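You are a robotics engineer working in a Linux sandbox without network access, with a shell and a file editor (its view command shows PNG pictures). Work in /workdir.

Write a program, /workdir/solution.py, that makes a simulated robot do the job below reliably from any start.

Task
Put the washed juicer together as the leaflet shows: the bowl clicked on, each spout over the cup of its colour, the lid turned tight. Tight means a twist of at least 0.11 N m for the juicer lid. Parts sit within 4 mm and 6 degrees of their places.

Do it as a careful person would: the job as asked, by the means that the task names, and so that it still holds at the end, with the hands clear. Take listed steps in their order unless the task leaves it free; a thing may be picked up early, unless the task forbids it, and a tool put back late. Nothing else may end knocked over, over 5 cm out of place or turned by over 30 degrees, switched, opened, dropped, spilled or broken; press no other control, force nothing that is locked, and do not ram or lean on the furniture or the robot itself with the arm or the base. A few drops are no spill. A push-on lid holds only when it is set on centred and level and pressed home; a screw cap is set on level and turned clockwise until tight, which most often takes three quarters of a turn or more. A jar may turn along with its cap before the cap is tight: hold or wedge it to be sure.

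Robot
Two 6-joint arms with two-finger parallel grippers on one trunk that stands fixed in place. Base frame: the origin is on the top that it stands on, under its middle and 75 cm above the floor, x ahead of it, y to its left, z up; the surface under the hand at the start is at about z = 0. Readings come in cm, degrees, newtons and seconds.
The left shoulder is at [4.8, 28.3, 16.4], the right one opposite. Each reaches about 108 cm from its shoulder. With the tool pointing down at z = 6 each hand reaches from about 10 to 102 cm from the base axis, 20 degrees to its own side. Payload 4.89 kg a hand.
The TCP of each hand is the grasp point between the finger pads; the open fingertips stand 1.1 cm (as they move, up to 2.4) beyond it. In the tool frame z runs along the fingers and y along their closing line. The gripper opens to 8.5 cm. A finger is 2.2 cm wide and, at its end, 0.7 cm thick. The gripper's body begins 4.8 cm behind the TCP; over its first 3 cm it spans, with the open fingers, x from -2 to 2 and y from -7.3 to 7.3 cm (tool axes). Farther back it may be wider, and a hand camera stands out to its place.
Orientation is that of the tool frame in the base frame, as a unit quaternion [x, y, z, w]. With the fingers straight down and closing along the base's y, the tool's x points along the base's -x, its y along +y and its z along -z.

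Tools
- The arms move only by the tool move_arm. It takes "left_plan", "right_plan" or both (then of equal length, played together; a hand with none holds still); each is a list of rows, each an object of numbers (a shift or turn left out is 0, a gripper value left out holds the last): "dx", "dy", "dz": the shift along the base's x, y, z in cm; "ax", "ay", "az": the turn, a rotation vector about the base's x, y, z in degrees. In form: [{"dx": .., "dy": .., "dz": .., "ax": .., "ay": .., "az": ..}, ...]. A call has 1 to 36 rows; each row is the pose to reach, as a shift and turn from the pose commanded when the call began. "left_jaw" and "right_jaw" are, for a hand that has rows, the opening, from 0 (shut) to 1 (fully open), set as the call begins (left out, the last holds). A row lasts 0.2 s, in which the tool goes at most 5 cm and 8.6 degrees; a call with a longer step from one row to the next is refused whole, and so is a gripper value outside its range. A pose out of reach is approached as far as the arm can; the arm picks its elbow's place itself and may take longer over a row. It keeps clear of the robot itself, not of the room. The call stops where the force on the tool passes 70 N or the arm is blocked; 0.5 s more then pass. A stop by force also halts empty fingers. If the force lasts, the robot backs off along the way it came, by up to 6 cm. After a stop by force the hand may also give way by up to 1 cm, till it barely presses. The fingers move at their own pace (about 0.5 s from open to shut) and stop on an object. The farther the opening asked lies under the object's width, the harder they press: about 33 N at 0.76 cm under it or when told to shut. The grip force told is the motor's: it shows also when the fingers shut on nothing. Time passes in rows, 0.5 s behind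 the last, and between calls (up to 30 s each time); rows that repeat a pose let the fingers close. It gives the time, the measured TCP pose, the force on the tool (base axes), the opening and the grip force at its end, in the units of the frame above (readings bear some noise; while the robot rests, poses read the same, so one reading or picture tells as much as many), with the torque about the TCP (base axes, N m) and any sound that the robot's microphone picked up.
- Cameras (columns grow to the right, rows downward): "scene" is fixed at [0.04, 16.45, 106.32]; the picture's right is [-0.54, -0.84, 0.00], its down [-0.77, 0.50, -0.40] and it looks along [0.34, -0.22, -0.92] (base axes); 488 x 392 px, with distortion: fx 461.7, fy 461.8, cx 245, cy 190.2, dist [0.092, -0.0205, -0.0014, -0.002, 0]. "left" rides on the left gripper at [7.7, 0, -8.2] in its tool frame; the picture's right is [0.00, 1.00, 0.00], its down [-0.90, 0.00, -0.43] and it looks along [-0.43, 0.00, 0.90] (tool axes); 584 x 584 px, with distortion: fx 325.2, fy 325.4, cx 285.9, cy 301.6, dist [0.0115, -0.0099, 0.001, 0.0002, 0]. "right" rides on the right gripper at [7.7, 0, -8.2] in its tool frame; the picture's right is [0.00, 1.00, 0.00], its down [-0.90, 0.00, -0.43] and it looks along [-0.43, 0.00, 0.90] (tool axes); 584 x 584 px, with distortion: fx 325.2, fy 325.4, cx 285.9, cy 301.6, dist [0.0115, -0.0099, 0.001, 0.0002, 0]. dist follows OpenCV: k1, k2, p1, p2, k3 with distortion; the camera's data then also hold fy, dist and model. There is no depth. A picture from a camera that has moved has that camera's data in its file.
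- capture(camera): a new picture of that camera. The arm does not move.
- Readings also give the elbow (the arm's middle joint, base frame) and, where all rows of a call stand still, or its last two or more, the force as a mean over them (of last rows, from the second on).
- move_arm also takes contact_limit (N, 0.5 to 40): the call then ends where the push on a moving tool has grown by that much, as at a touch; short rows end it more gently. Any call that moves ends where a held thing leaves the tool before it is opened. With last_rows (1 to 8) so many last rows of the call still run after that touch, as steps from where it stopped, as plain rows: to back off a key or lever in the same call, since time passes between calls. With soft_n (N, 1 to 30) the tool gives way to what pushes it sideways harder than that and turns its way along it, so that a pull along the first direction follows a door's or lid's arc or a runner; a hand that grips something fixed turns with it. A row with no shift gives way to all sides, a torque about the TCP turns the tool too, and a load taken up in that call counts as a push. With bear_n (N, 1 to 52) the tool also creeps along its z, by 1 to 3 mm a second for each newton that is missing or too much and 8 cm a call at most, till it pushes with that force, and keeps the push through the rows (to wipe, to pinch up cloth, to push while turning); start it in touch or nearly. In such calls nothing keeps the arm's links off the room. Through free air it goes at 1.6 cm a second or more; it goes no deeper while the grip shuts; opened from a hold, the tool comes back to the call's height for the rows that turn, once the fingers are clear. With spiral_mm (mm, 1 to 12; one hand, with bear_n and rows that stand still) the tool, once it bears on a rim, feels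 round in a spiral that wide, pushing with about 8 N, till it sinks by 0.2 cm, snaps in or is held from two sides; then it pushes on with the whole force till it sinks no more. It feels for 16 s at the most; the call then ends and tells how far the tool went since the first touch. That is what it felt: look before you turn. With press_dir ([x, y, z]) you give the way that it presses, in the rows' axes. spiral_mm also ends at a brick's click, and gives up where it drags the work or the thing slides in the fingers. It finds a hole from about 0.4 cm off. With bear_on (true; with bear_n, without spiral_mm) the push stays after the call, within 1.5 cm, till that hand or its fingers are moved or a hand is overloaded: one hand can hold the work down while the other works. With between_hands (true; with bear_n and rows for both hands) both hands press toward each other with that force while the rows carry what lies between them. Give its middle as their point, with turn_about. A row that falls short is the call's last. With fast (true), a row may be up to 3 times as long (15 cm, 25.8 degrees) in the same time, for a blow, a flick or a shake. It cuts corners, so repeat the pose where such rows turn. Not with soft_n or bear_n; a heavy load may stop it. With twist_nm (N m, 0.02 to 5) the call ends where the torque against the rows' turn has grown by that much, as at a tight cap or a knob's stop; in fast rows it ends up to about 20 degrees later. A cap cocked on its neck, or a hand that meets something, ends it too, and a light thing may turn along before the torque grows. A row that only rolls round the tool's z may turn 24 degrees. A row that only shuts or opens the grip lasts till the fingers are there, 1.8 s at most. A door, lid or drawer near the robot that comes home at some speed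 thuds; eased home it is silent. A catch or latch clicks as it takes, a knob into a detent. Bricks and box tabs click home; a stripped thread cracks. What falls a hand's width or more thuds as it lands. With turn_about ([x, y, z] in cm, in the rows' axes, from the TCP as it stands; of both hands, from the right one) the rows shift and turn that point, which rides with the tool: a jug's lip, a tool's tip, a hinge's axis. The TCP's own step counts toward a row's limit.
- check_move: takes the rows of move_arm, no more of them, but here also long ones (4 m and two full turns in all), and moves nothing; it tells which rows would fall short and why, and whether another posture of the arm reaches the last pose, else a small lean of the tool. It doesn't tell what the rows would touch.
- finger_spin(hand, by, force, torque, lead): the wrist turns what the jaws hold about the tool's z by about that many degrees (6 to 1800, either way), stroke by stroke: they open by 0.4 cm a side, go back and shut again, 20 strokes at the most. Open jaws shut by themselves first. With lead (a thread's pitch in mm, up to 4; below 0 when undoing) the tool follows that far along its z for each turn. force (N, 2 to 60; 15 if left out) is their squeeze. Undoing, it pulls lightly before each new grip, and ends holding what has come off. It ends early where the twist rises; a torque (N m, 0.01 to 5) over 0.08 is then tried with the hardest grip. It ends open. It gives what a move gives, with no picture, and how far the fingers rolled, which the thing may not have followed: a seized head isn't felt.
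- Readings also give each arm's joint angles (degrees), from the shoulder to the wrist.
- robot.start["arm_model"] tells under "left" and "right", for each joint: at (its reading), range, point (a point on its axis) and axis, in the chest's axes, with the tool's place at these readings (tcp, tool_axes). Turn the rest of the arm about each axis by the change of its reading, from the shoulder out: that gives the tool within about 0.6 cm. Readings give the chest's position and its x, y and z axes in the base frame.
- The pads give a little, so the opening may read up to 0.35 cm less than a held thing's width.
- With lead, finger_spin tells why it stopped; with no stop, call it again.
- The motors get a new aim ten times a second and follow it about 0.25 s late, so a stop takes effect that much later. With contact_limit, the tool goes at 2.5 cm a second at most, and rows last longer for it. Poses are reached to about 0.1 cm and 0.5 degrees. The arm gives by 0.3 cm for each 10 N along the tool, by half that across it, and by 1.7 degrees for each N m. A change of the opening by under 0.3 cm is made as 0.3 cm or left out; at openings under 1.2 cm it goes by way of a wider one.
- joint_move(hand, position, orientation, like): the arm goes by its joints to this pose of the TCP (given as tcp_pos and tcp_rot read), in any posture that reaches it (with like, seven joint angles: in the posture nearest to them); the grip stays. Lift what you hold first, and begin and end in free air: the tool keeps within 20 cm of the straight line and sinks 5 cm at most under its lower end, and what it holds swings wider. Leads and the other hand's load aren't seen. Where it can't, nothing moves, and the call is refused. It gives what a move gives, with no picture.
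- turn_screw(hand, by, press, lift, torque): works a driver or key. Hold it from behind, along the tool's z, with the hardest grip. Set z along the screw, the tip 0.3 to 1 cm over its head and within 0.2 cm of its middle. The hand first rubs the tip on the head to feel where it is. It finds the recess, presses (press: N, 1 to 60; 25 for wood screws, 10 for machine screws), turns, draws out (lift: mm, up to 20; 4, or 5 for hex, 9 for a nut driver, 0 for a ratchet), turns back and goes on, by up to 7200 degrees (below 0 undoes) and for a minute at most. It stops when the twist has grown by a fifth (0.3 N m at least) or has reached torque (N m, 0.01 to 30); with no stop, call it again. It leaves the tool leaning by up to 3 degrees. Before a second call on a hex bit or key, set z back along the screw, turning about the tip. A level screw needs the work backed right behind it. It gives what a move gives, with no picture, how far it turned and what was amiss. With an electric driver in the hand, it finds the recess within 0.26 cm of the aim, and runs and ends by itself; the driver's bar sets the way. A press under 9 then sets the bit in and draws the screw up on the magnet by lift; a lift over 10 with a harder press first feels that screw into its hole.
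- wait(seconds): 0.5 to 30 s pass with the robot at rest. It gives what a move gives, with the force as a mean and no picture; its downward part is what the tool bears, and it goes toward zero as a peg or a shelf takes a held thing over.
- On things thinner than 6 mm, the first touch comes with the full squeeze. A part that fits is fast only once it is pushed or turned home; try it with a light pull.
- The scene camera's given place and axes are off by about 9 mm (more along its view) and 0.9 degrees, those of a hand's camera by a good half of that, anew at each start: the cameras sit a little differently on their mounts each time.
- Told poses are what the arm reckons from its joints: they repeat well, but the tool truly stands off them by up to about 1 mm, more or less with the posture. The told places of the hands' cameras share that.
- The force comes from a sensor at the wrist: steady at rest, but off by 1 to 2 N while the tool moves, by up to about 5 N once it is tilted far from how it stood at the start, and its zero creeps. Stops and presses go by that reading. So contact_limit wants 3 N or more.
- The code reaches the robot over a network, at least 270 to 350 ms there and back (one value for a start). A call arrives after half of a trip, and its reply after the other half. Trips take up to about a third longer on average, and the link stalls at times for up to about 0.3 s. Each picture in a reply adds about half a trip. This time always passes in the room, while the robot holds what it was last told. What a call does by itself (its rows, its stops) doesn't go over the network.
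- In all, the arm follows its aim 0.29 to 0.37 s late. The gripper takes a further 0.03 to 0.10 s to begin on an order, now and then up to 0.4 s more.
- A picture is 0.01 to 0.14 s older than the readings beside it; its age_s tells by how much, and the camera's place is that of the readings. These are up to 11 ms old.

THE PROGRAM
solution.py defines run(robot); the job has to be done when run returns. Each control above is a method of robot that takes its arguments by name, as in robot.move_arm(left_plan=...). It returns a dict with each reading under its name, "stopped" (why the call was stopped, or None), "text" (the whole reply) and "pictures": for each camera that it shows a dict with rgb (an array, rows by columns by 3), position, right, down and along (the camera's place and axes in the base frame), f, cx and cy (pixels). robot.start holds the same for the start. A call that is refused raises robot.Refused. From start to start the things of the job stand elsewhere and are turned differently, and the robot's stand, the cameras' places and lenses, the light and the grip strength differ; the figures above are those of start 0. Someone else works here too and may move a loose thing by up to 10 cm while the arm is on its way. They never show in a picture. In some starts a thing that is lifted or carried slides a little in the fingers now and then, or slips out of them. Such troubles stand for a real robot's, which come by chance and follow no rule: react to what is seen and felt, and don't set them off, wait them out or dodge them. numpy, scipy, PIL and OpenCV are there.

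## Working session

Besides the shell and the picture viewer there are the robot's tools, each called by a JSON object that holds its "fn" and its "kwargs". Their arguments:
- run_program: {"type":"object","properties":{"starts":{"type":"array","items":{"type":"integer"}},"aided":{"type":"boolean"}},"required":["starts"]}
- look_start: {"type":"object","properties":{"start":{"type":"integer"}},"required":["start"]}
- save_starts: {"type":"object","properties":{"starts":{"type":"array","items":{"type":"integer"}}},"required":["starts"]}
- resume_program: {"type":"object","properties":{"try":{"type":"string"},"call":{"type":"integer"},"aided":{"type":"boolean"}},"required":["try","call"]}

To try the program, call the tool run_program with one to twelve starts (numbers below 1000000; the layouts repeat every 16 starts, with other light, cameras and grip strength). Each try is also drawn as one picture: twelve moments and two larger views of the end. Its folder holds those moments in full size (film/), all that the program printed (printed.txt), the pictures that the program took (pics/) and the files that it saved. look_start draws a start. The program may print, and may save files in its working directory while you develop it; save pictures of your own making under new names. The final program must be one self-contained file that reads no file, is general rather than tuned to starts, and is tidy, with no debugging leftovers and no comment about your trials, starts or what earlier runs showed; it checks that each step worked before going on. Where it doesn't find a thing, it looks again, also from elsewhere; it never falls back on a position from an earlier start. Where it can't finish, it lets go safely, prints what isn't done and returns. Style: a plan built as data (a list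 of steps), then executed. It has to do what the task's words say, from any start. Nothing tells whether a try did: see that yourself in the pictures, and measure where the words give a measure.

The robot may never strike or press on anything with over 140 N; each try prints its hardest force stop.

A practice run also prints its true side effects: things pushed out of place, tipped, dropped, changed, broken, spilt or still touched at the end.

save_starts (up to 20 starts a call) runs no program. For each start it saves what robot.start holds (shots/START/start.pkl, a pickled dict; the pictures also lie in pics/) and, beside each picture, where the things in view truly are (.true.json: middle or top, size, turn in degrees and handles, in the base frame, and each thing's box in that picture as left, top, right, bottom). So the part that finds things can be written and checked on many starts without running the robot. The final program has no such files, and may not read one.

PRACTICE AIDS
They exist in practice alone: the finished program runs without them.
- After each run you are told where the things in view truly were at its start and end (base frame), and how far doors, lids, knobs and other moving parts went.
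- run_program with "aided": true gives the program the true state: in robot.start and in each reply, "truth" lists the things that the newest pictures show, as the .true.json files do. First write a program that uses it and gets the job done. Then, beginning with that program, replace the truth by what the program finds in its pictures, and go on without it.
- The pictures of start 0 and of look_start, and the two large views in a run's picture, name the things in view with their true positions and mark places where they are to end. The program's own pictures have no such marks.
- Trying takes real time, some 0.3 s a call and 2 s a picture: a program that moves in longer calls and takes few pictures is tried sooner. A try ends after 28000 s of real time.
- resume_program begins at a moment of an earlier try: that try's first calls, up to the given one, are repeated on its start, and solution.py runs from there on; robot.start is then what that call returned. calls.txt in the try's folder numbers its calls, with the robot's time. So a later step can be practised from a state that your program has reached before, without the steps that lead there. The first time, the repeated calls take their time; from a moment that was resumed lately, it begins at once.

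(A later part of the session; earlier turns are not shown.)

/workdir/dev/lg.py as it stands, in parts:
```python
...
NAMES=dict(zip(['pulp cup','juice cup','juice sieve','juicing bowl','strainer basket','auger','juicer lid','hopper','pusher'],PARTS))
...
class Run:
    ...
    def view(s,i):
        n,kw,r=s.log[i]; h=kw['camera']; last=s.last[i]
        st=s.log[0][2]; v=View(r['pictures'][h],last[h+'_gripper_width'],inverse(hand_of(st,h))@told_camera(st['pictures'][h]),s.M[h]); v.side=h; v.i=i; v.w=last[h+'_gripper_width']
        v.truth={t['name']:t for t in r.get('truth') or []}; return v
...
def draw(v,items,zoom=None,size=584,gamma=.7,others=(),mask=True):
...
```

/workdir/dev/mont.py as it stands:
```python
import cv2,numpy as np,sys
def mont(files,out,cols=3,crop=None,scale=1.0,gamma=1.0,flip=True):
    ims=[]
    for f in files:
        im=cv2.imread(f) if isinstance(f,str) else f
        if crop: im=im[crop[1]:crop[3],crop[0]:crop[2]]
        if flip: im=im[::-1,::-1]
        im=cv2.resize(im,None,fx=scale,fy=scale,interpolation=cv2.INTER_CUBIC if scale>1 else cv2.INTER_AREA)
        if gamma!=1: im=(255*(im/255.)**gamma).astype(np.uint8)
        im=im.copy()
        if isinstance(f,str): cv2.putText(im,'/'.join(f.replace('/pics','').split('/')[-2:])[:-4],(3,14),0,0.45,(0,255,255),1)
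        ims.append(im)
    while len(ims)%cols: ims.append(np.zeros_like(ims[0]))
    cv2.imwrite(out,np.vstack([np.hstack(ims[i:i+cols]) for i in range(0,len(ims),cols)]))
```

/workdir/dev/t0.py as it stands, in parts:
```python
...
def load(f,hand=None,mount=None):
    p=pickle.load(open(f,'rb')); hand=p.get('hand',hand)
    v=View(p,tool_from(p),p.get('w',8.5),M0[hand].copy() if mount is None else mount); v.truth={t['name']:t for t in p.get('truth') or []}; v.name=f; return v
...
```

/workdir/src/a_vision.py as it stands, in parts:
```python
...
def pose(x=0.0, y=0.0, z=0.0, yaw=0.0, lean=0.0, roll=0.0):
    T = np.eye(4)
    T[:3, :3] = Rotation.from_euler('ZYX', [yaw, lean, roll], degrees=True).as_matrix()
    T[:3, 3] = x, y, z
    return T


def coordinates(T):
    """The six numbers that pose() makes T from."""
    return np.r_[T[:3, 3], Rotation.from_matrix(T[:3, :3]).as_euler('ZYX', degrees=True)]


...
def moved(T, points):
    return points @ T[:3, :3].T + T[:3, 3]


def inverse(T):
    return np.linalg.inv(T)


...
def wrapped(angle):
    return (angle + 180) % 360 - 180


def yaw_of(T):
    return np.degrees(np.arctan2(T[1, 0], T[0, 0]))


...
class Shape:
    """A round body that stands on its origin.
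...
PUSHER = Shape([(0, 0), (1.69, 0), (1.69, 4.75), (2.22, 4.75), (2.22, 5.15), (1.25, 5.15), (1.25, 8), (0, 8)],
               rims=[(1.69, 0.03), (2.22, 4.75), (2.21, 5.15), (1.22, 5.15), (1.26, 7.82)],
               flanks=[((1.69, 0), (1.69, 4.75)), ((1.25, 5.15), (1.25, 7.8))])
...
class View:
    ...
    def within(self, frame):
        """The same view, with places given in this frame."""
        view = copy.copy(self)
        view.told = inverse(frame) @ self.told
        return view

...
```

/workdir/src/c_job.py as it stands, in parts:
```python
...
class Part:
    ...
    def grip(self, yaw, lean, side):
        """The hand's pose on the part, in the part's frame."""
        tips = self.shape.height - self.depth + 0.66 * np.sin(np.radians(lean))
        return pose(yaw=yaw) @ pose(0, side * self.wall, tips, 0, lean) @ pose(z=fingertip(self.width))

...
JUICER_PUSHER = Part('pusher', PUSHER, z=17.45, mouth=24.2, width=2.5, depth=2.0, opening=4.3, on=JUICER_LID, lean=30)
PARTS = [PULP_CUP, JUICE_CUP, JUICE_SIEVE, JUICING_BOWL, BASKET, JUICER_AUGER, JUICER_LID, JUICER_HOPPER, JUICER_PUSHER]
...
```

```bash
cd /workdir/runs && sed -n '/^18[2-9] /,/^198 /p' 012_start20/trace.txt | sed 's/  */ /g' | cut -c1-200; ls; cat 00[5-8]_start0/printed.txt | head -60 | cut -c1-200
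```

```text
182 t=330.9 r p=[42.78, -2.74, 26.2] yaw=4.4 F=[-1.1, -1.0, -0.8] T=[0.15, -0.16, 0.02] w=4.49 {} 
183 t=334.0 r p=[42.78, -2.68, 23.9] yaw=4.4 F=[-0.6, -1.4, -0.4] T=[0.22, -0.09, 0.02] w=4.49 {'contact_limit': 4} 
184 t=336.0 r p=[42.78, -2.71, 23.57] yaw=4.4 F=[-0.5, -1.5, 0.6] T=[0.16, -0.01, 0.03] w=4.49 {'contact_limit': 4} stopped in row 6 (right hand): the force on the tool changed by as much as was asked
 # lowered lid True 0.35 [ 0.02 -0.01] 4.49
185 t=337.9 r p=[48.7, -2.17, 27.47] yaw=4.2 F=[-1.2, -1.2, -0.5] T=[0.16, -0.17, 0.02] w=4.49 {} 
186 capture 
 # reconsider 0.66 0.66 [0. 0. 0. 0. 0. 0.]
 # juicer 0.8 0.57
187 t=340.2 r p=[42.75, -2.71, 26.28] yaw=4.9 F=[-0.4, -0.2, -0.2] T=[0.04, -0.06, 0.03] w=4.49 {} 
188 capture 
 # reconsider 0.68 0.68 [0. 0. 0. 0. 0. 0.]
189 t=341.9 r p=[42.73, -2.71, 26.2] yaw=4.4 F=[-0.4, -1.3, -0.2] T=[0.19, -0.05, 0.03] w=4.49 {} 
190 t=345.0 r p=[42.75, -2.72, 23.93] yaw=4.4 F=[-0.9, -1.0, -0.4] T=[0.15, -0.12, 0.02] w=4.49 {'contact_limit': 4} 
191 t=347.1 r p=[42.6, -2.85, 23.46] yaw=4.4 F=[-2.0, -5.5, -0.3] T=[0.26, 0.02, 0.02] w=4.49 {'contact_limit': 4} stopped in row 6 (right hand): the force on the tool changed by as much as was asked;
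 # lowered lid True 0.2 [-0.14 -0.15] 4.49
192 t=349.4 r p=[42.6, -2.86, 23.46] yaw=4.4 F=[0.4, -1.4, 0.8] T=[0.2, 0.07, 0.02] w=6.65 {'right_jaw': 0.78} 
193 t=351.2 r p=[46.74, -2.29, 28.01] yaw=4.4 F=[-1.0, -1.2, 0.4] T=[0.17, -0.15, 0.01] w=6.6 {} 
194 capture 
 # reconsider 0.84 0.85 [ 0.06 0.02 0.05 -0. -0.68 0.2 ]
 # check lid 0.84 [ 0.02 0. 15.05 -0. 0. 0. ]
195 t=356.3 r p=[42.52, -2.68, 25.94] yaw=115.0 F=[-1.1, -0.5, 0.9] T=[0.07, -0.16, 0.02] w=6.65 {'right_jaw': 0.78} 
196 t=358.6 r p=[42.63, -2.64, 23.33] yaw=114.9 F=[-1.5, -0.7, 1.1] T=[0.1, -0.21, 0.03] w=6.65 {'contact_limit': 5} 
197 t=360.5 r p=[42.61, -2.67, 23.47] yaw=114.9 F=[-4.2, -3.1, 3.0] T=[0.24, -0.11, 0.01] w=4.44 {'right_jaw': 0.0} heard: pop
198 t=363.4 r p=[42.64, -2.72, 23.37] yaw=55.2 F=[-2.2, -2.7, 7.3] T=[0.15, -0.01, 0.04] w=4.44 {'bear_n': 6, 'twist_nm': 0.06} 
002_start1
003_start0
004_start0
005_start0
006_start0
007_start0
008_start0
009_start10
009_start22
009_start5
009_start8
010_start12
010_start15
010_start3
010_start5
010_start6
010_start8
011_start12
011_start15
011_start3
011_start5
011_start6
011_start8
012_start16
012_start17
012_start18
012_start20
012_start21
012_start23
012_start25
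012_start26
012_start27
012_start29
012_start30
012_start38
right 0 [28.9, 10.6, 0.0, 96.0, 83.7, 78.0, 26.2] None
right 0 [40.4, -5.4, 0.0, 115.0, 109.5, 89.8, 40.5] None
right 60 [35.7, -7.7, 0.0, 117.1, 109.4, 89.7, -24.1] None
right 120 [33.1, -4.4, 0.0, 114.2, 109.6, 89.9, -86.9] None
right 90 [46.9, 9.6, 0.0, 97.4, 91.8, 104.2, -41.3] None
right -60 [42.0, -0.5, 0.0, 110.5, 110.1, 90.0, 102.0] None
right -120 [39.2, 2.4, 0.0, 107.5, 109.7, 89.9, 159.2] None
right -90 [24.9, -13.0, 0.0, 125.7, 121.5, 71.4, 116.4] None
right 0 [45.4, -12.1, 0.0, 104.6, 92.5, 90.1, 45.3] None
right 0 [64.5, -9.6, 0.0, 131.7, 135.7, 116.2, 61.4] None
left 0 [35.6, 18.0, 0.0, 86.9, 83.5, 75.5, 32.6] None
left 0 [47.4, 4.0, 0.0, 105.8, 110.1, 89.8, 47.4] None
left 60 [48.3, 9.0, 0.0, 100.2, 109.1, 89.9, 108.5] None
left 120 [45.5, 11.2, 0.0, 97.5, 108.6, 89.7, 165.2] None
left 90 [34.8, -3.5, 0.0, 118.6, 127.0, 73.4, 126.6] None
left -60 [43.6, 1.7, 0.0, 108.2, 110.1, 89.9, -16.2] None
left -120 [41.0, 4.4, 0.0, 105.5, 109.8, 90.3, -78.9] None
left -90 [51.8, 18.8, 0.0, 85.5, 88.1, 102.5, -36.5] None
left 0 [52.1, -1.9, 0.0, 95.8, 93.9, 90.0, 52.2] None
left 0 [69.1, 1.6, 0.0, 120.9, 134.0, 117.6, 66.5] None
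2.0 go l p=[31.96, 31.98, 29.97] yaw=0.0 t=0.2 F=[0.7, -0.1, 0.4] T=[0.02, 0.11, 0.0] w=8.53 g=0.0
===== pulp cup 0
6.2 go r p=[49.74, -39.18, 16.97] yaw=-0.0 t=0.1 F=[-0.2, 0.8, 0.3] T=[-0.14, -0.06, 0.04] w=8.53 g=0.0
   truth 0pulp_look pulp cup [45.8, -39.1, 3.4] yaw -90.0 tilt 0 [0.4, 6.4]
8.2 go r p=[45.74, -39.18, 9.88] yaw=-0.0 t=0.1 F=[-0.3, 0.4, 0.7] T=[-0.07, -0.04, 0.04] w=8.21 g=0.1
10.6 down r p=[45.78, -39.18, 6.2] yaw=-0.0 t=0.1 F=[0.6, -0.3, 0.3] T=[0.05, 0.09, 0.03] w=8.21 g=0.0
12.8 shut r p=[45.76, -39.17, 6.26] yaw=-0.0 t=0.1 F=[-0.5, 0.4, 3.5] T=[-0.07, -0.05, 0.0] w=5.77 g=32.7
14.1 lift r p=[45.7, -39.2, 10.0] yaw=-0.0 t=0.0 F=[0.0, -0.4, -0.3] T=[0.04, 0.0, 0.01] w=5.77 g=32.9
   truth 0pulp_held pulp cup [45.7, -39.2, 7.2] yaw -90.0 tilt 0 [4.2, 10.2]
19.3 carry r p=[23.73, -5.65, 7.32] yaw=9.2 t=0.1 F=[0.0, 0.1, -1.1] T=[-0.04, 0.01, 0.02] w=5.77 g=33.2
20.4 fine r p=[23.7, -5.76, 7.21] yaw=9.8 t=0.1 F=[0.7, 0.8, -0.3] T=[-0.11, 0.12, 0.02] w=5.77 g=32.8
   truth 0pulp_hover pulp cup [23.7, -5.7, 4.4] yaw -80.0 tilt 0 [1.4, 7.4]
23.2 in2 r p=[23.81, -5.67, 6.56] yaw=9.8 t=0.1 F=[-0.7, -0.4, -0.3] T=[0.03, -0.12, 0.03] w=5.77 g=33.4 stopped in row 7 (right hand): the force on the tool changed by as much as was asked; the comma
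   truth 0pulp_in pulp cup [23.8, -5.6, 3.7] yaw -80.0 tilt 0 [0.7, 6.7]
   truth 0pulp_in juicer base [33.4, -3.9, 5.5] yaw 9.0 tilt 0 [0.0, 11.0]
25.0 open r p=[23.81, -5.67, 6.56] yaw=9.8 t=0.1 F=[-0.7, 0.4, -0.7] T=[-0.07, -0.1, 0.03] w=7.01 g=0.0
26.9 up r p=[27.66, -5.09, 16.96] yaw=9.8 t=0.1 F=[0.3, 0.4, -0.2] T=[-0.07, 0.04, -0.01] w=7.01 g=0.1
28.7 go r p=[27.65, -5.09, 16.99] yaw=9.2 t=0.4 F=[0.0, 0.7, -0.2] T=[-0.12, 0.0, 0.02] w=8.53 g=0.1
   truth 0pulp_done pulp cup [23.8, -5.6, 3.7] yaw -80.0 tilt 0 [0.7, 6.7]
   truth 0pulp_done juicer base [33.4, -3.9, 5.5] yaw 9.0 tilt 0 [0.0, 11.0]
===== juice cup 52
31.7 go r p=[30.38, -24.68, 17.05] yaw=0.3 t=0.4 F=[-0.2, 0.0, -0.1] T=[-0.01, -0.05, 0.02] w=8.53 g=0.0
   truth 1juic_look juice cup [26.4, -24.6, 3.4] yaw 61.0 tilt 0 [0.4, 6.4]
33.6 go r p=[26.29, -24.7, 9.82] yaw=-0.1 t=0.4 F=[1.0, 0.4, 0.3] T=[-0.07, 0.15, 0.03] w=8.21 g=0.1
36.0 down r p=[26.32, -24.69, 6.17] yaw=-0.1 t=0.3 F=[-0.4, 0.6, -0.1] T=[-0.11, -0.05, 0.02] w=8.21 g=0.0
38.2 shut r p=[26.33, -24.67, 6.25] yaw=-0.1 t=0.5 F=[-0.9, 0.3, 2.7] T=[-0.08, -0.06, 0.04] w=5.77 g=32.6
39.5 lift r p=[26.28, -24.71, 10.0] yaw=-0.1 t=0.3 F=[-0.7, 0.0, -1.2] T=[0.0, -0.12, 0.0] w=5.77 g=32.3
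   truth 1juic_held juice cup [26.3, -24.7, 7.2] yaw 61.0 tilt 1 [4.1, 10.2]
43.9 carry r p=[43.09, -2.46, 7.3] yaw=9.6 t=0.3 F=[-0.3, 0.3, -0.7] T=[-0.06, -0.03, 0.02] w=5.77 g=32.5
45.0 fine r p=[43.11, -2.45, 7.22] yaw=9.1 t=0.4 F=[0.0, 0.0, -0.2] T=[-0.01, -0.01, 0.01] w=5.77 g=32.3
   truth 1juic_hover juice cup [43.1, -2.4, 4.4] yaw 70.0 tilt 1 [1.3, 7.4]
47.6 in2 r p=[43.11, -2.48, 6.62] yaw=9.2 t=0.4 F=[-0.2, 0.8, 0.6] T=[-0.12, -0.04, 0.04] w=5.77 g=32.4 stopped in row 7 (right hand): the force on the tool changed by as much as was asked; the comman
   truth 1juic_in juice cup [43.1, -2.4, 3.7] yaw 70.0 tilt 1 [0.7, 6.8]
   truth 1juic_in juicer base [33.4, -3.9, 5.5] yaw 9.0 tilt 0 [0.0, 11.0]
49.4 open r p=[43.1, -2.48, 6.61] yaw=9.2 t=0.4 F=[0.0, 0.6, 0.8] T=[-0.11, 0.01, 0.03] w=7.01 g=0.1
51.3 up r p=[46.95, -1.92, 17.04] yaw=9.8 t=0.2 F=[-0.1, 0.5, -0.7] T=[-0.09, 0.0, 0.01] w=7.01 g=0.1
53.1 go r p=[46.96, -1.93, 17.02] yaw=9.8 t=0.3 F=[0.0, 0.1, -0.4] T=[-0.04, -0.01, 0.02] w=8.53 g=0.0
   truth 1juic_done juice cup [43.1, -2.5, 3.7] yaw 71.0 tilt 0 [0.7, 6.7]
   truth 1juic_done juicer base [33.4, -3.9, 5.5] yaw 9.0 tilt 0 [0.0, 11.0]
===== juice sieve 99
```

```bash
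cd /workdir/dev && cat > t22.py <<'E'
from lg import *
name=sys.argv[1]; p=NAMES[name]
for d in sys.argv[3:]:
  r=Run(d); on=False; k=0
  print('==',d,'base',coordinates(r.base['left'])[[0,1]],coordinates(r.base['right'])[[0,1]],[t['centre'] for t in r.log[0][2]['truth'] if t['name']=='juicer base'],r.M['left'],r.M['right'])
  for i,(n,kw,x) in enumerate(r.log):
    N=r.notes.get(i,[])
    if any(l.startswith('grip ') for l in N): on=any(l.startswith('grip '+p.name) for l in N)
    if not on or not N or k>=int(sys.argv[2]): continue
    k+=1
    t=[t for t in (x.get('truth') or []) if t['name']==name] if isinstance(x,dict) else []
    s=''
    if n=='capture': s=str(coordinates(r.view(i).hand).round(1))
    if t: s+=f" {t[0]['centre']} tilt {t[0]['tilt']}"
    print(i,re.sub(' +',' ',s+' '+'; '.join(l[:75] for l in N if not l.startswith('juicer'))))
E
python3 t22.py pusher 12 012_start{20,29,16} | sed 's/\([^0-9]\)0\.\([0-9]\)/\1.\2/g' | cut -c1-220
```

```text
== 012_start20 base [42.57 -2.7 ] [42.58 -2.69] [[42.5, -2.9, 5.5]] [-.07  .61  .38  .02 -.49  .1 ] [-.26  .16  .58  .28  .06  .39]
250  [23.3, 16.4, 4.4] tilt 0 grip pusher left 4.16 0 0 [0, 15] 2
252 [23.2 16.6 12.7 .5 .1 -.3] [23.3, 16.4, 4.4] tilt 0 confirm pusher .7 [23.37 16.55 .31 0. 0. 0. ] [.06 .01]
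255 [23.4 16.6 8.6 -.1 .2 .2] [23.3, 16.4, 4.4] tilt 0 confirm pusher .73 [23.36 16.55 .36 0. 0. 0. ] [-.01 0. ]
256  [23.3, 16.5, 4.4] tilt 1 shut 2.52
259 [48.7 -2.2 35.1 4.2 -.1 .1] [48.5, -2.3, 30.9] tilt 1 reconsider .66 .66 [-.04 0. .17 0. -0. 0. ]
261 [42.6 -2.7 33.4 4.7 -.5 .1] [42.5, -2.8, 29.2] tilt 1 reconsider .61 .68 [ 1.43 0. 1.07 0. -19.2 0. ]
263  [42.1, -2.9, 26.2] tilt 18 lowered pusher True 5.6 [-.03 -.08] 2.52
265 [49.6 -2.1 33.8 4.2 18.8 -.1] [48.1, -2.3, 29.8] tilt 19 reconsider .67 .67 [0. 0. 0. 0. 0. 0.]
267 [43.8 -2.6 32.1 4.3 23.5 -0. ] [42.0, -2.8, 28.3] tilt 23 reconsider .68 .68 [ .2 0. .2 0. -2.52 0. ]
269  [41.9, -2.9, 26.3] tilt 24 lowered pusher True 6.11 [ .03 -.06] 2.52
271 [49.8 -2.1 33.2 4.9 24.4 .2] [47.9, -2.3, 29.4] tilt 25 reconsider .61 .61 [ .04 0. .05 0. -.48 0. ]
273 [43.7 -2.6 31.8 4.3 26. -.1] [41.8, -2.8, 28.0] tilt 26 reconsider .63 .63 [ 0. 0. -.01 0. -.01 0. ]
== 012_start29 base [33.83 -2.21] [33.8  -2.16] [[33.9, -2.2, 5.5]] [ .05  .33 -.87 -.2   .31 -.42] [-.1  -.15 -.23  .22  .14 -.37]
234  [23.3, 21.4, 4.4] tilt 0 grip pusher left 3.96 0 0 [0, 30] 2
236 [23.1 21.5 12.7 -.2 -.3 .2] [23.3, 21.4, 4.4] tilt 0 confirm pusher .7 [23.23 21.41 .22 0. 0. 0. ] [ .05 -.03]
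239 [23.2 21.4 8.5 -.1 -.3 .2] [23.3, 21.4, 4.4] tilt 0 confirm pusher .71 [23.24 21.42 .26 0. 0. 0. ] [.01 .01]
240  [23.3, 21.4, 4.4] tilt 0 shut 2.52
243 [39.9 -2.6 35. -3.1 .2 0. ] [40.0, -2.6, 30.8] tilt 1 reconsider .81 .82 [ 0. 0. -.02 0. .23 0. ]
245 [34. -2.2 33.1 -3. .6 0. ] [34.1, -2.2, 28.9] tilt 1 reconsider .76 .76 [ 0. 0. -.01 0. -.04 0. ]
248  [34.1, -2.3, 21.7] tilt 1 lowered pusher True .66 [-.01 -.01] 2.52
250 [40.1 -2.6 34.5 -3.6 0. -.1] [40.2, -2.6, 30.3] tilt 0 reconsider .8 .8 [-0. 0. .01 0. -.03 0. ]
252 [34.1 -2.2 33. -3.1 .7 0. ] [34.1, -2.2, 28.9] tilt 1 reconsider .76 .76 [-0. 0. .01 0. .05 0. ]
255  [34.1, -2.3, 21.7] tilt 1 lowered pusher True .66 [-.03 -.02] 2.52
257 [40.1 -2.5 34.5 -3.1 -.1 .3] [40.2, -2.5, 30.4] tilt 0 reconsider .79 .79 [-.01 0. .03 0. -.05 0. ]
259 [34. -2.2 33. -3.6 .5 -.2] [34.1, -2.3, 28.8] tilt 1 reconsider .75 .74 [-.01 0. .03 0. .03 0. ]
== 012_start16 base [33.5  -3.98] [33.5 -4. ] [[33.4, -3.9, 5.5]] [-.23  .52  .3  -.4   .63  .02] [-.1  -.51  .22 -.44  .02 -.27]
221  [23.4, 22.5, 4.4] tilt 0 grip pusher left 4.35 0 0 [0, 345] 2
223 [23.4 22.5 12.7 -.4 -.1 .1] [23.4, 22.5, 4.4] tilt 0 confirm pusher .69 [23.53 22.51 .26 0. 0. 0. ] [ .06 -.01]
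226 [23.5 22.4 8.6 .2 0. .3] [23.4, 22.5, 4.4] tilt 0 confirm pusher .68 [23.54 22.5 .38 0. 0. 0. ] [ .01 -.01]
227  [23.4, 22.5, 4.4] tilt 0 shut 2.53
230 [39.5 -4.6 35. -5.4 -0. .1] [39.5, -4.5, 30.9] tilt 0 reconsider .73 .73 [ .01 0. -.01 0. -.03 0. ]
232 [33.7 -3.9 33.1 -5.4 .4 -.1] [33.6, -3.9, 28.9] tilt 1 reconsider .66 .66 [ .01 0. -.05 0. .21 0. ]
236  [33.6, -3.9, 21.4] tilt 0 lowered pusher True .38 [.03 .02] 2.53
238 [39.6 -4.6 34.4 -5.3 .3 .2] [39.5, -4.5, 30.2] tilt 0 reconsider .69 .68 [ .01 0. -.03 0. 0. 0. ]
240 [33.7 -4. 33.2 -5.3 .3 -.2] [33.6, -4.0, 29.0] tilt 0 reconsider .65 .65 [ 0. 0. -.01 0. .01 0. ]
244  [33.5, -4.0, 21.4] tilt 0 lowered pusher True .32 [-.04 -.02] 2.53
246 [39.6 -4.6 34.6 -6. -.1 .2] [39.6, -4.5, 30.4] tilt 0 reconsider .71 .71 [-.01 0. .04 0. -.06 0. ]
248 [33.7 -4. 33.1 -5.4 .5 -0. ] [33.6, -4.0, 28.9] tilt 1 reconsider .64 .75 [ 1.5 0. .8 0. -18.61 0. ]
```

```bash
cd /workdir/dev && cat > t23.py <<'E'
# collect all carries: views + truth in the hand frame
from lg import *
out=[]
for d in sorted(glob.glob('/workdir/runs/01[2-9]_*'))+sorted(glob.glob('/workdir/runs/011_*')):
  r=Run(d); cur=None
  for i,(n,kw,x) in enumerate(r.log):
    if cur and cur.get('on') and n=='capture':
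        v=r.view(i); t=v.truth.get(cur['name'])
        if abs(v.w-cur['p'].width)<.45 and t and v.side==cur['side']:
            cur['v'].append((i,moved(inverse(v.hand),np.array(t['centre'],float)),t['tilt'],wrapped(t['yaw']-yaw_of(v.hand))))
    if cur and not cur.get('on') and n=='capture':
        v=r.view(i); t=v.truth.get(cur['name'])
        if t: cur['pre']=(i,moved(inverse(v.hand),np.array(t['centre'],float)),t['tilt'],wrapped(t['yaw']-yaw_of(v.hand)))
    for l in r.notes.get(i,[]):
      m=re.match(r'grip (.*) (left|right) \S+ (\d+) (-?\d) \[(\d+),',l)
      if m:
        cur=dict(d=d[-11:].split('/')[-1],p=[p for p in PARTS if p.name==m[1]][0],v=[],side=m[2],g=(int(m[5]),int(m[3]),int(m[4]))); cur['name']=[k for k,p in NAMES.items() if p is cur['p']][0]; out.append(cur)
      if l.startswith('shut'): cur['on']=1
      if l.startswith(('lowered','Trouble')) and cur: cur['on']=0; cur=None
out=[c for c in out if c['v']]
print(len(out))
for c in out:
    D=[(v[1]-c['pre'][1]) for v in c['v']]
    big=max(abs(x[[0,2]]).max() for x in D)>.27 or max(v[2] for v in c['v'])>3 or max(abs(wrapped(v[3]-c['pre'][3])) for v in c['v'])>3
    if big: print(c['d'],c['p'].name,c['g'],' '.join(f"{v[0]}:{x.round(1)} t{v[2]} y{wrapped(v[3]-c['pre'][3]):.0f}" for v,x in zip(c['v'],D)))
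    c['p']=c['p'].name
pickle.dump(out,open('/tmp/carries.pkl','wb'))
E
python3 t23.py | sed 's/  */ /g; s/\[ /[/g; s/ \]/]/g'
cat > t24.py <<'E'
from lg import *
C=[c for c in pickle.load(open('/tmp/carries.pkl','rb')) if c['p']=='pusher' and c['d'] in('012_start20','012_start29','012_start16','012_start21')]
ims=[]; seen=set()
for c in C:
    if c['d'] in seen: continue
    seen.add(c['d']); r=Run(c['d']); H=inverse(JUICER_PUSHER.grip(*c['g']))
    v=r.view(c['v'][0][0]); v=v.within(v.hand)
    ims+= [draw(v,[(PUSHER,H)],zoom=1.3,size=450,gamma=.5,mask=False)]
    a=draw(v,[(PUSHER,H)],zoom=1.3,size=450,gamma=.5,mask=False,others=[(Shape([(0,0),(6,0),(6,12),(0,12)],rims=[]),H@pose(z=-2))]); ims.append(a)
cv2.imwrite('../pics/a.png',np.vstack([np.hstack(ims[0::2]),np.hstack(ims[1::2])]))
E
python3 t24.py
```

```text
173
012_start16 pulp cup (0, 0, 0) 52:[-0. -0. 0.1] t0 y10 54:[-0. -0. 0.1] t1 y11
012_start16 sieve (0, 0, 0) 90:[0. -0.2 0.1] t1 y6 92:[-0. -0.2 -0.] t1 y6
012_start16 hopper (0, 0, -1) 211:[-0. -0.2 -0.3] t3 y-1 213:[-0. -0.2 -0.3] t1 y-1
012_start16 pusher (0, 0, 0) 316:[0.1 -0.1 0.3] t1 y-3 318:[-0. -0. 0.3] t1 y-3
012_start17 hopper (30, 0, -1) 224:[-0.2 -0. -0.3] t3 y3 226:[-0.3 -0.1 -0.2] t0 y3
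012_start20 pulp cup (0, 0, 0) 52:[0.1 0.2 0.] t1 y-6 54:[0.1 0.1 0.] t0 y-6
012_start20 bowl (15, 0, 1) 110:[-0.4 0.2 -0.1] t1 y-1 112:[-0.4 0.1 -0.1] t1 y-2
012_start20 strainer basket (300, 0, 1) 137:[-0.2 0.1 -0.6] t1 y-2 139:[-0.2 0.2 -0.5] t0 y-1
012_start20 hopper (0, 0, -1) 240:[-0. -0.1 -0.3] t3 y3 242:[-0.1 -0.1 -0.3] t0 y2
012_start20 pusher (0, 0, 0) 351:[-0. 0.1 0.] t0 y-8 353:[-0.1 0.1 0.1] t3 y-8
012_start21 bowl (135, 0, -1) 110:[0.3 -0. -0.1] t0 y-1 112:[0.2 0. -0.1] t0 y-1
012_start21 hopper (0, 10, -1) 212:[0.2 -0.1 -0.2] t3 y-3 214:[0.2 -0.1 -0.2] t1 y-3
012_start23 juice cup (0, 0, 0) 71:[-0. 0. -0.] t1 y6 73:[-0. 0. -0.1] t0 y7
012_start23 bowl (135, 0, -1) 110:[0.2 0.1 -0.2] t0 y-1 112:[0.2 0.2 -0.3] t0 y-3
012_start23 hopper (45, 0, -1) 212:[0. -0. -0.3] t3 y-1 214:[0.1 -0.1 -0.3] t0 y-1
012_start25 sieve (0, 0, 0) 90:[-0.1 -0.1 -0.1] t0 y-0 92:[-0.1 0.1 -0.] t0 y-7
012_start25 bowl (345, 0, -1) 110:[-0.3 0. -0.1] t0 y2 112:[-0.4 -0.1 -0.1] t0 y1
012_start25 hopper (45, 0, -1) 212:[0.1 0. -0.2] t3 y-0 214:[0.1 0. -0.3] t0 y-0
012_start26 hopper (0, 20, -1) 406:[0.4 -0.1 -0.1] t2 y-5 408:[0.4 -0.1 -0.1] t1 y-6
012_start27 hopper (0, 0, -1) 212:[0. -0.1 -0.3] t4 y-1 214:[0.1 -0.2 -0.4] t0 y-1
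012_start29 hopper (0, 0, -1) 224:[-0.1 -0.1 -0.4] t4 y2 226:[-0.2 -0.1 -0.4] t0 y2
011_start12 sieve (300, 0, 0) 99:[0.1 0.1 0.] t1 y1 101:[0.1 0.2 0.] t1 y5
011_start12 hopper (60, 0, -1) 250:[0.3 -0.2 -0.2] t2 y-3 252:[0.2 -0.3 -0.2] t1 y-3
011_start15 pulp cup (0, 0, 0) 51:[0. -0. -0.] t1 y-0 53:[0. -0. 0.3] t1 y-5
011_start15 bowl (225, 0, 1) 109:[-0.1 0.2 -0.1] t1 y-1 112:[-0.3 0. -0.] t2 y-1
011_start15 strainer basket (300, 0, 1) 139:[0. 0.2 -0.] t0 y0 141:[0.6 0.3 -0.3] t10 y0
011_start15 auger (0, 0, 0) 160:[-0. 0.2 -0.] t0 y-1 162:[-0.1 0.1 -0.] t0 y-5
011_start5 bowl (135, 0, -1) 116:[0.2 -0.2 -0.1] t0 y-2 118:[0.2 -0.3 -0.3] t0 y-7
011_start5 hopper (0, 10, -1) 278:[0.4 -0.1 -0.2] t2 y-5 280:[0.4 -0.1 -0.2] t1 y-7
011_start6 hopper (0, 20, -1) 262:[0.3 -0.1 -0.1] t2 y-2 264:[0.2 -0. -0.1] t1 y-3
011_start8 hopper (0, 0, -1) 220:[0. -0.3 -0.2] t3 y-1 222:[0. -0.2 -0.3] t0 y-0
```

View /workdir/pics/a.png

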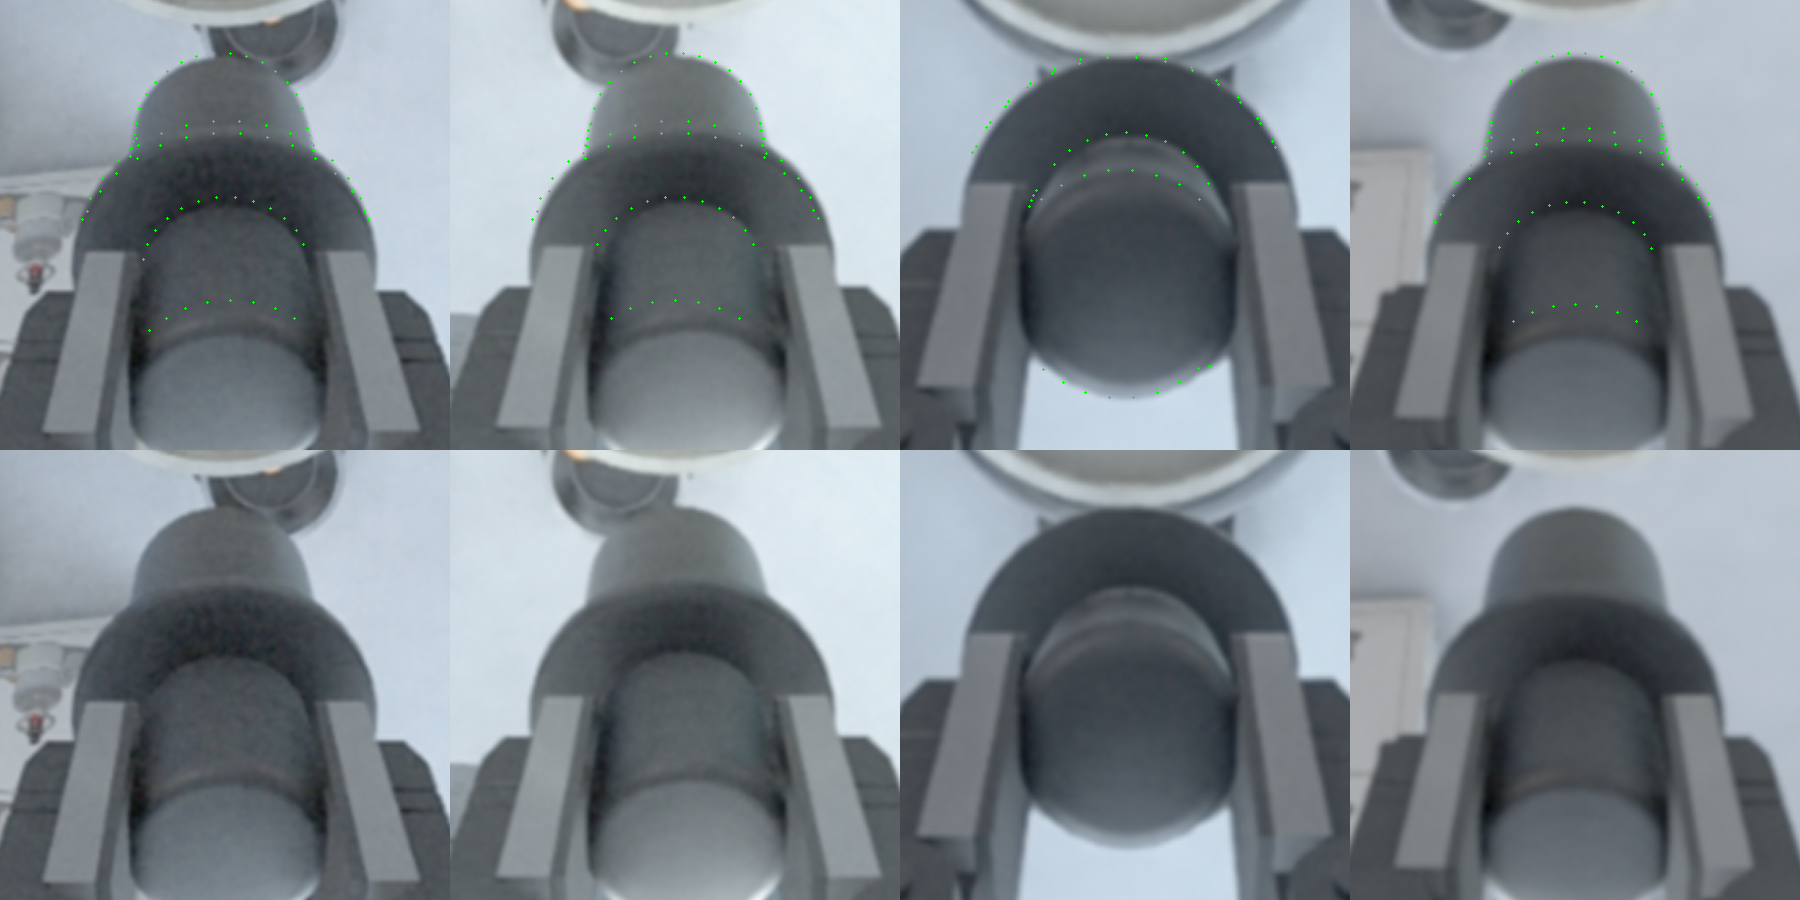

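```bash
cd /workdir; ls; cat build.sh; wc -l src/*.py; cat src/b_arm.py
```

```text
__pycache__
build.sh
dev
pics
runs
shots
solution.py
src
src_011
start0
#!/bin/bash
cd /workdir
if [ "$1" = final ]; then cat src/head.py src/a_vision.py src/b_arm.py src/c_job.py | grep -v '^ *note(' > solution.py
else cat src/a_vision.py src/b_arm.py src/c_job.py dev/harness.py > solution.py; fi
python3 -m py_compile solution.py && wc -l solution.py
  490 src/a_vision.py
   91 src/b_arm.py
  469 src/c_job.py
 1050 total


# ---------------------------------------------------------------- arms


class Trouble(Exception):
    """A step did not go as planned."""


class Arm:
    """One arm. Its poses are those of the hand's frame: the TCP, with z up the tool and the camera toward -x."""

    def __init__(self, robot, side, readings):
        self.robot, self.side, self.readings = robot, side, readings
        self.sign = 1 if side == 'left' else -1
        self.column = np.array(robot.start['arm_model'][side]['point'][0][:2])
        self.seat = inverse(self.pose) @ told_camera(robot.start['pictures'][side])
        self.mount = np.zeros(6)
        self.park = pose(33, 41 * self.sign, 36)

    def reading(self, name):
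        return np.array(self.readings[f'{self.side}_{name}'])

    @property
    def pose(self):
        T = pose(*self.reading('tcp_pos'))
        T[:3, :3] = Rotation.from_quat(self.reading('tcp_rot')).as_matrix() * (-1, 1, -1)
        return T

    @property
    def width(self):
        return float(self.reading('gripper_width'))

    def wrist(self, hand):
        """Where the wrist stands (x, y), from the arm's column, when the hand is at this pose."""
        return moved(hand, np.array([0, 0, 24.2]))[:2] - self.column

    def shoulder_room(self, hand, bodies):
        """How far the drum of the shoulder, which swings with the arm, stays from these (shape, pose) bodies."""
        x, y = self.wrist(hand)
        swing = np.arctan2(y, x) + self.sign * np.arcsin(min(13.3 / np.hypot(x, y), 1))
        back = inverse(pose(*self.column, 16.4, np.degrees(swing)))
        rooms = []
        for shape, T in bodies:
            ahead, aside, above = moved(back, T[:3, 3])
            from_axis = np.linalg.norm(((ahead, -above) - shape.section).clip(0), axis=1).min()
            rooms.append(max(from_axis - 8.3, abs(aside + 13 * self.sign) - 8 - shape.radius))
        return min(rooms)

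    def plan(self, poses):
        here = self.pose
        rows = [np.r_[T[:3, 3] - here[:3, 3], Rotation.from_matrix(T[:3, :3] @ here[:3, :3].T).as_rotvec(degrees=True)]
                for T in poses]
        return {f'{self.side}_plan': [dict(zip(('dx', 'dy', 'dz', 'ax', 'ay', 'az'), row.tolist())) for row in rows]}

    def play(self, poses, jaw=None, **options):
        """One call of move_arm through these poses. Returns its reply."""
        if jaw is not None:
            options[f'{self.side}_jaw'] = min(jaw / 8.5, 1.0)
        reply = self.robot.move_arm(**self.plan(poses), **options)
        self.readings.update(reply)
        return reply

    def path(self, goals, step, turn=7.5):
        """Short steps from here through the goals; the wrist never turns through the back."""
        poses, start = [], coordinates(self.pose)
        for goal in map(coordinates, goals):
            run = goal - start
            count = int(max(np.linalg.norm(run[:3]) / step, np.linalg.norm(run[3:]) / turn)) + 1
            poses += [pose(*(start + run * (i + 1) / count)) for i in range(count)]
            start = goal
        return poses

    def go(self, *goals, jaw=None, step=4.0, **options):
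        """Moves through the goals. Returns why it was stopped, or None."""
        poses = self.path(goals, step)
        for first in range(0, len(poses), 22):
            stopped = self.play(poses[first:first + 22], jaw, **options)['stopped']
            if stopped:
                return stopped
        return None

    def reaches(self, poses, jaw):
        return 'every row is in reach' in self.robot.check_move(**self.plan(poses), **{f'{self.side}_jaw': jaw / 8.5})

    def set_jaw(self, jaw):
        self.play([self.pose] * 4, jaw)

    def look(self):
        picture = self.robot.capture(camera=self.side)['pictures'][self.side]
        return View(picture, self.width, self.seat, self.mount)
```

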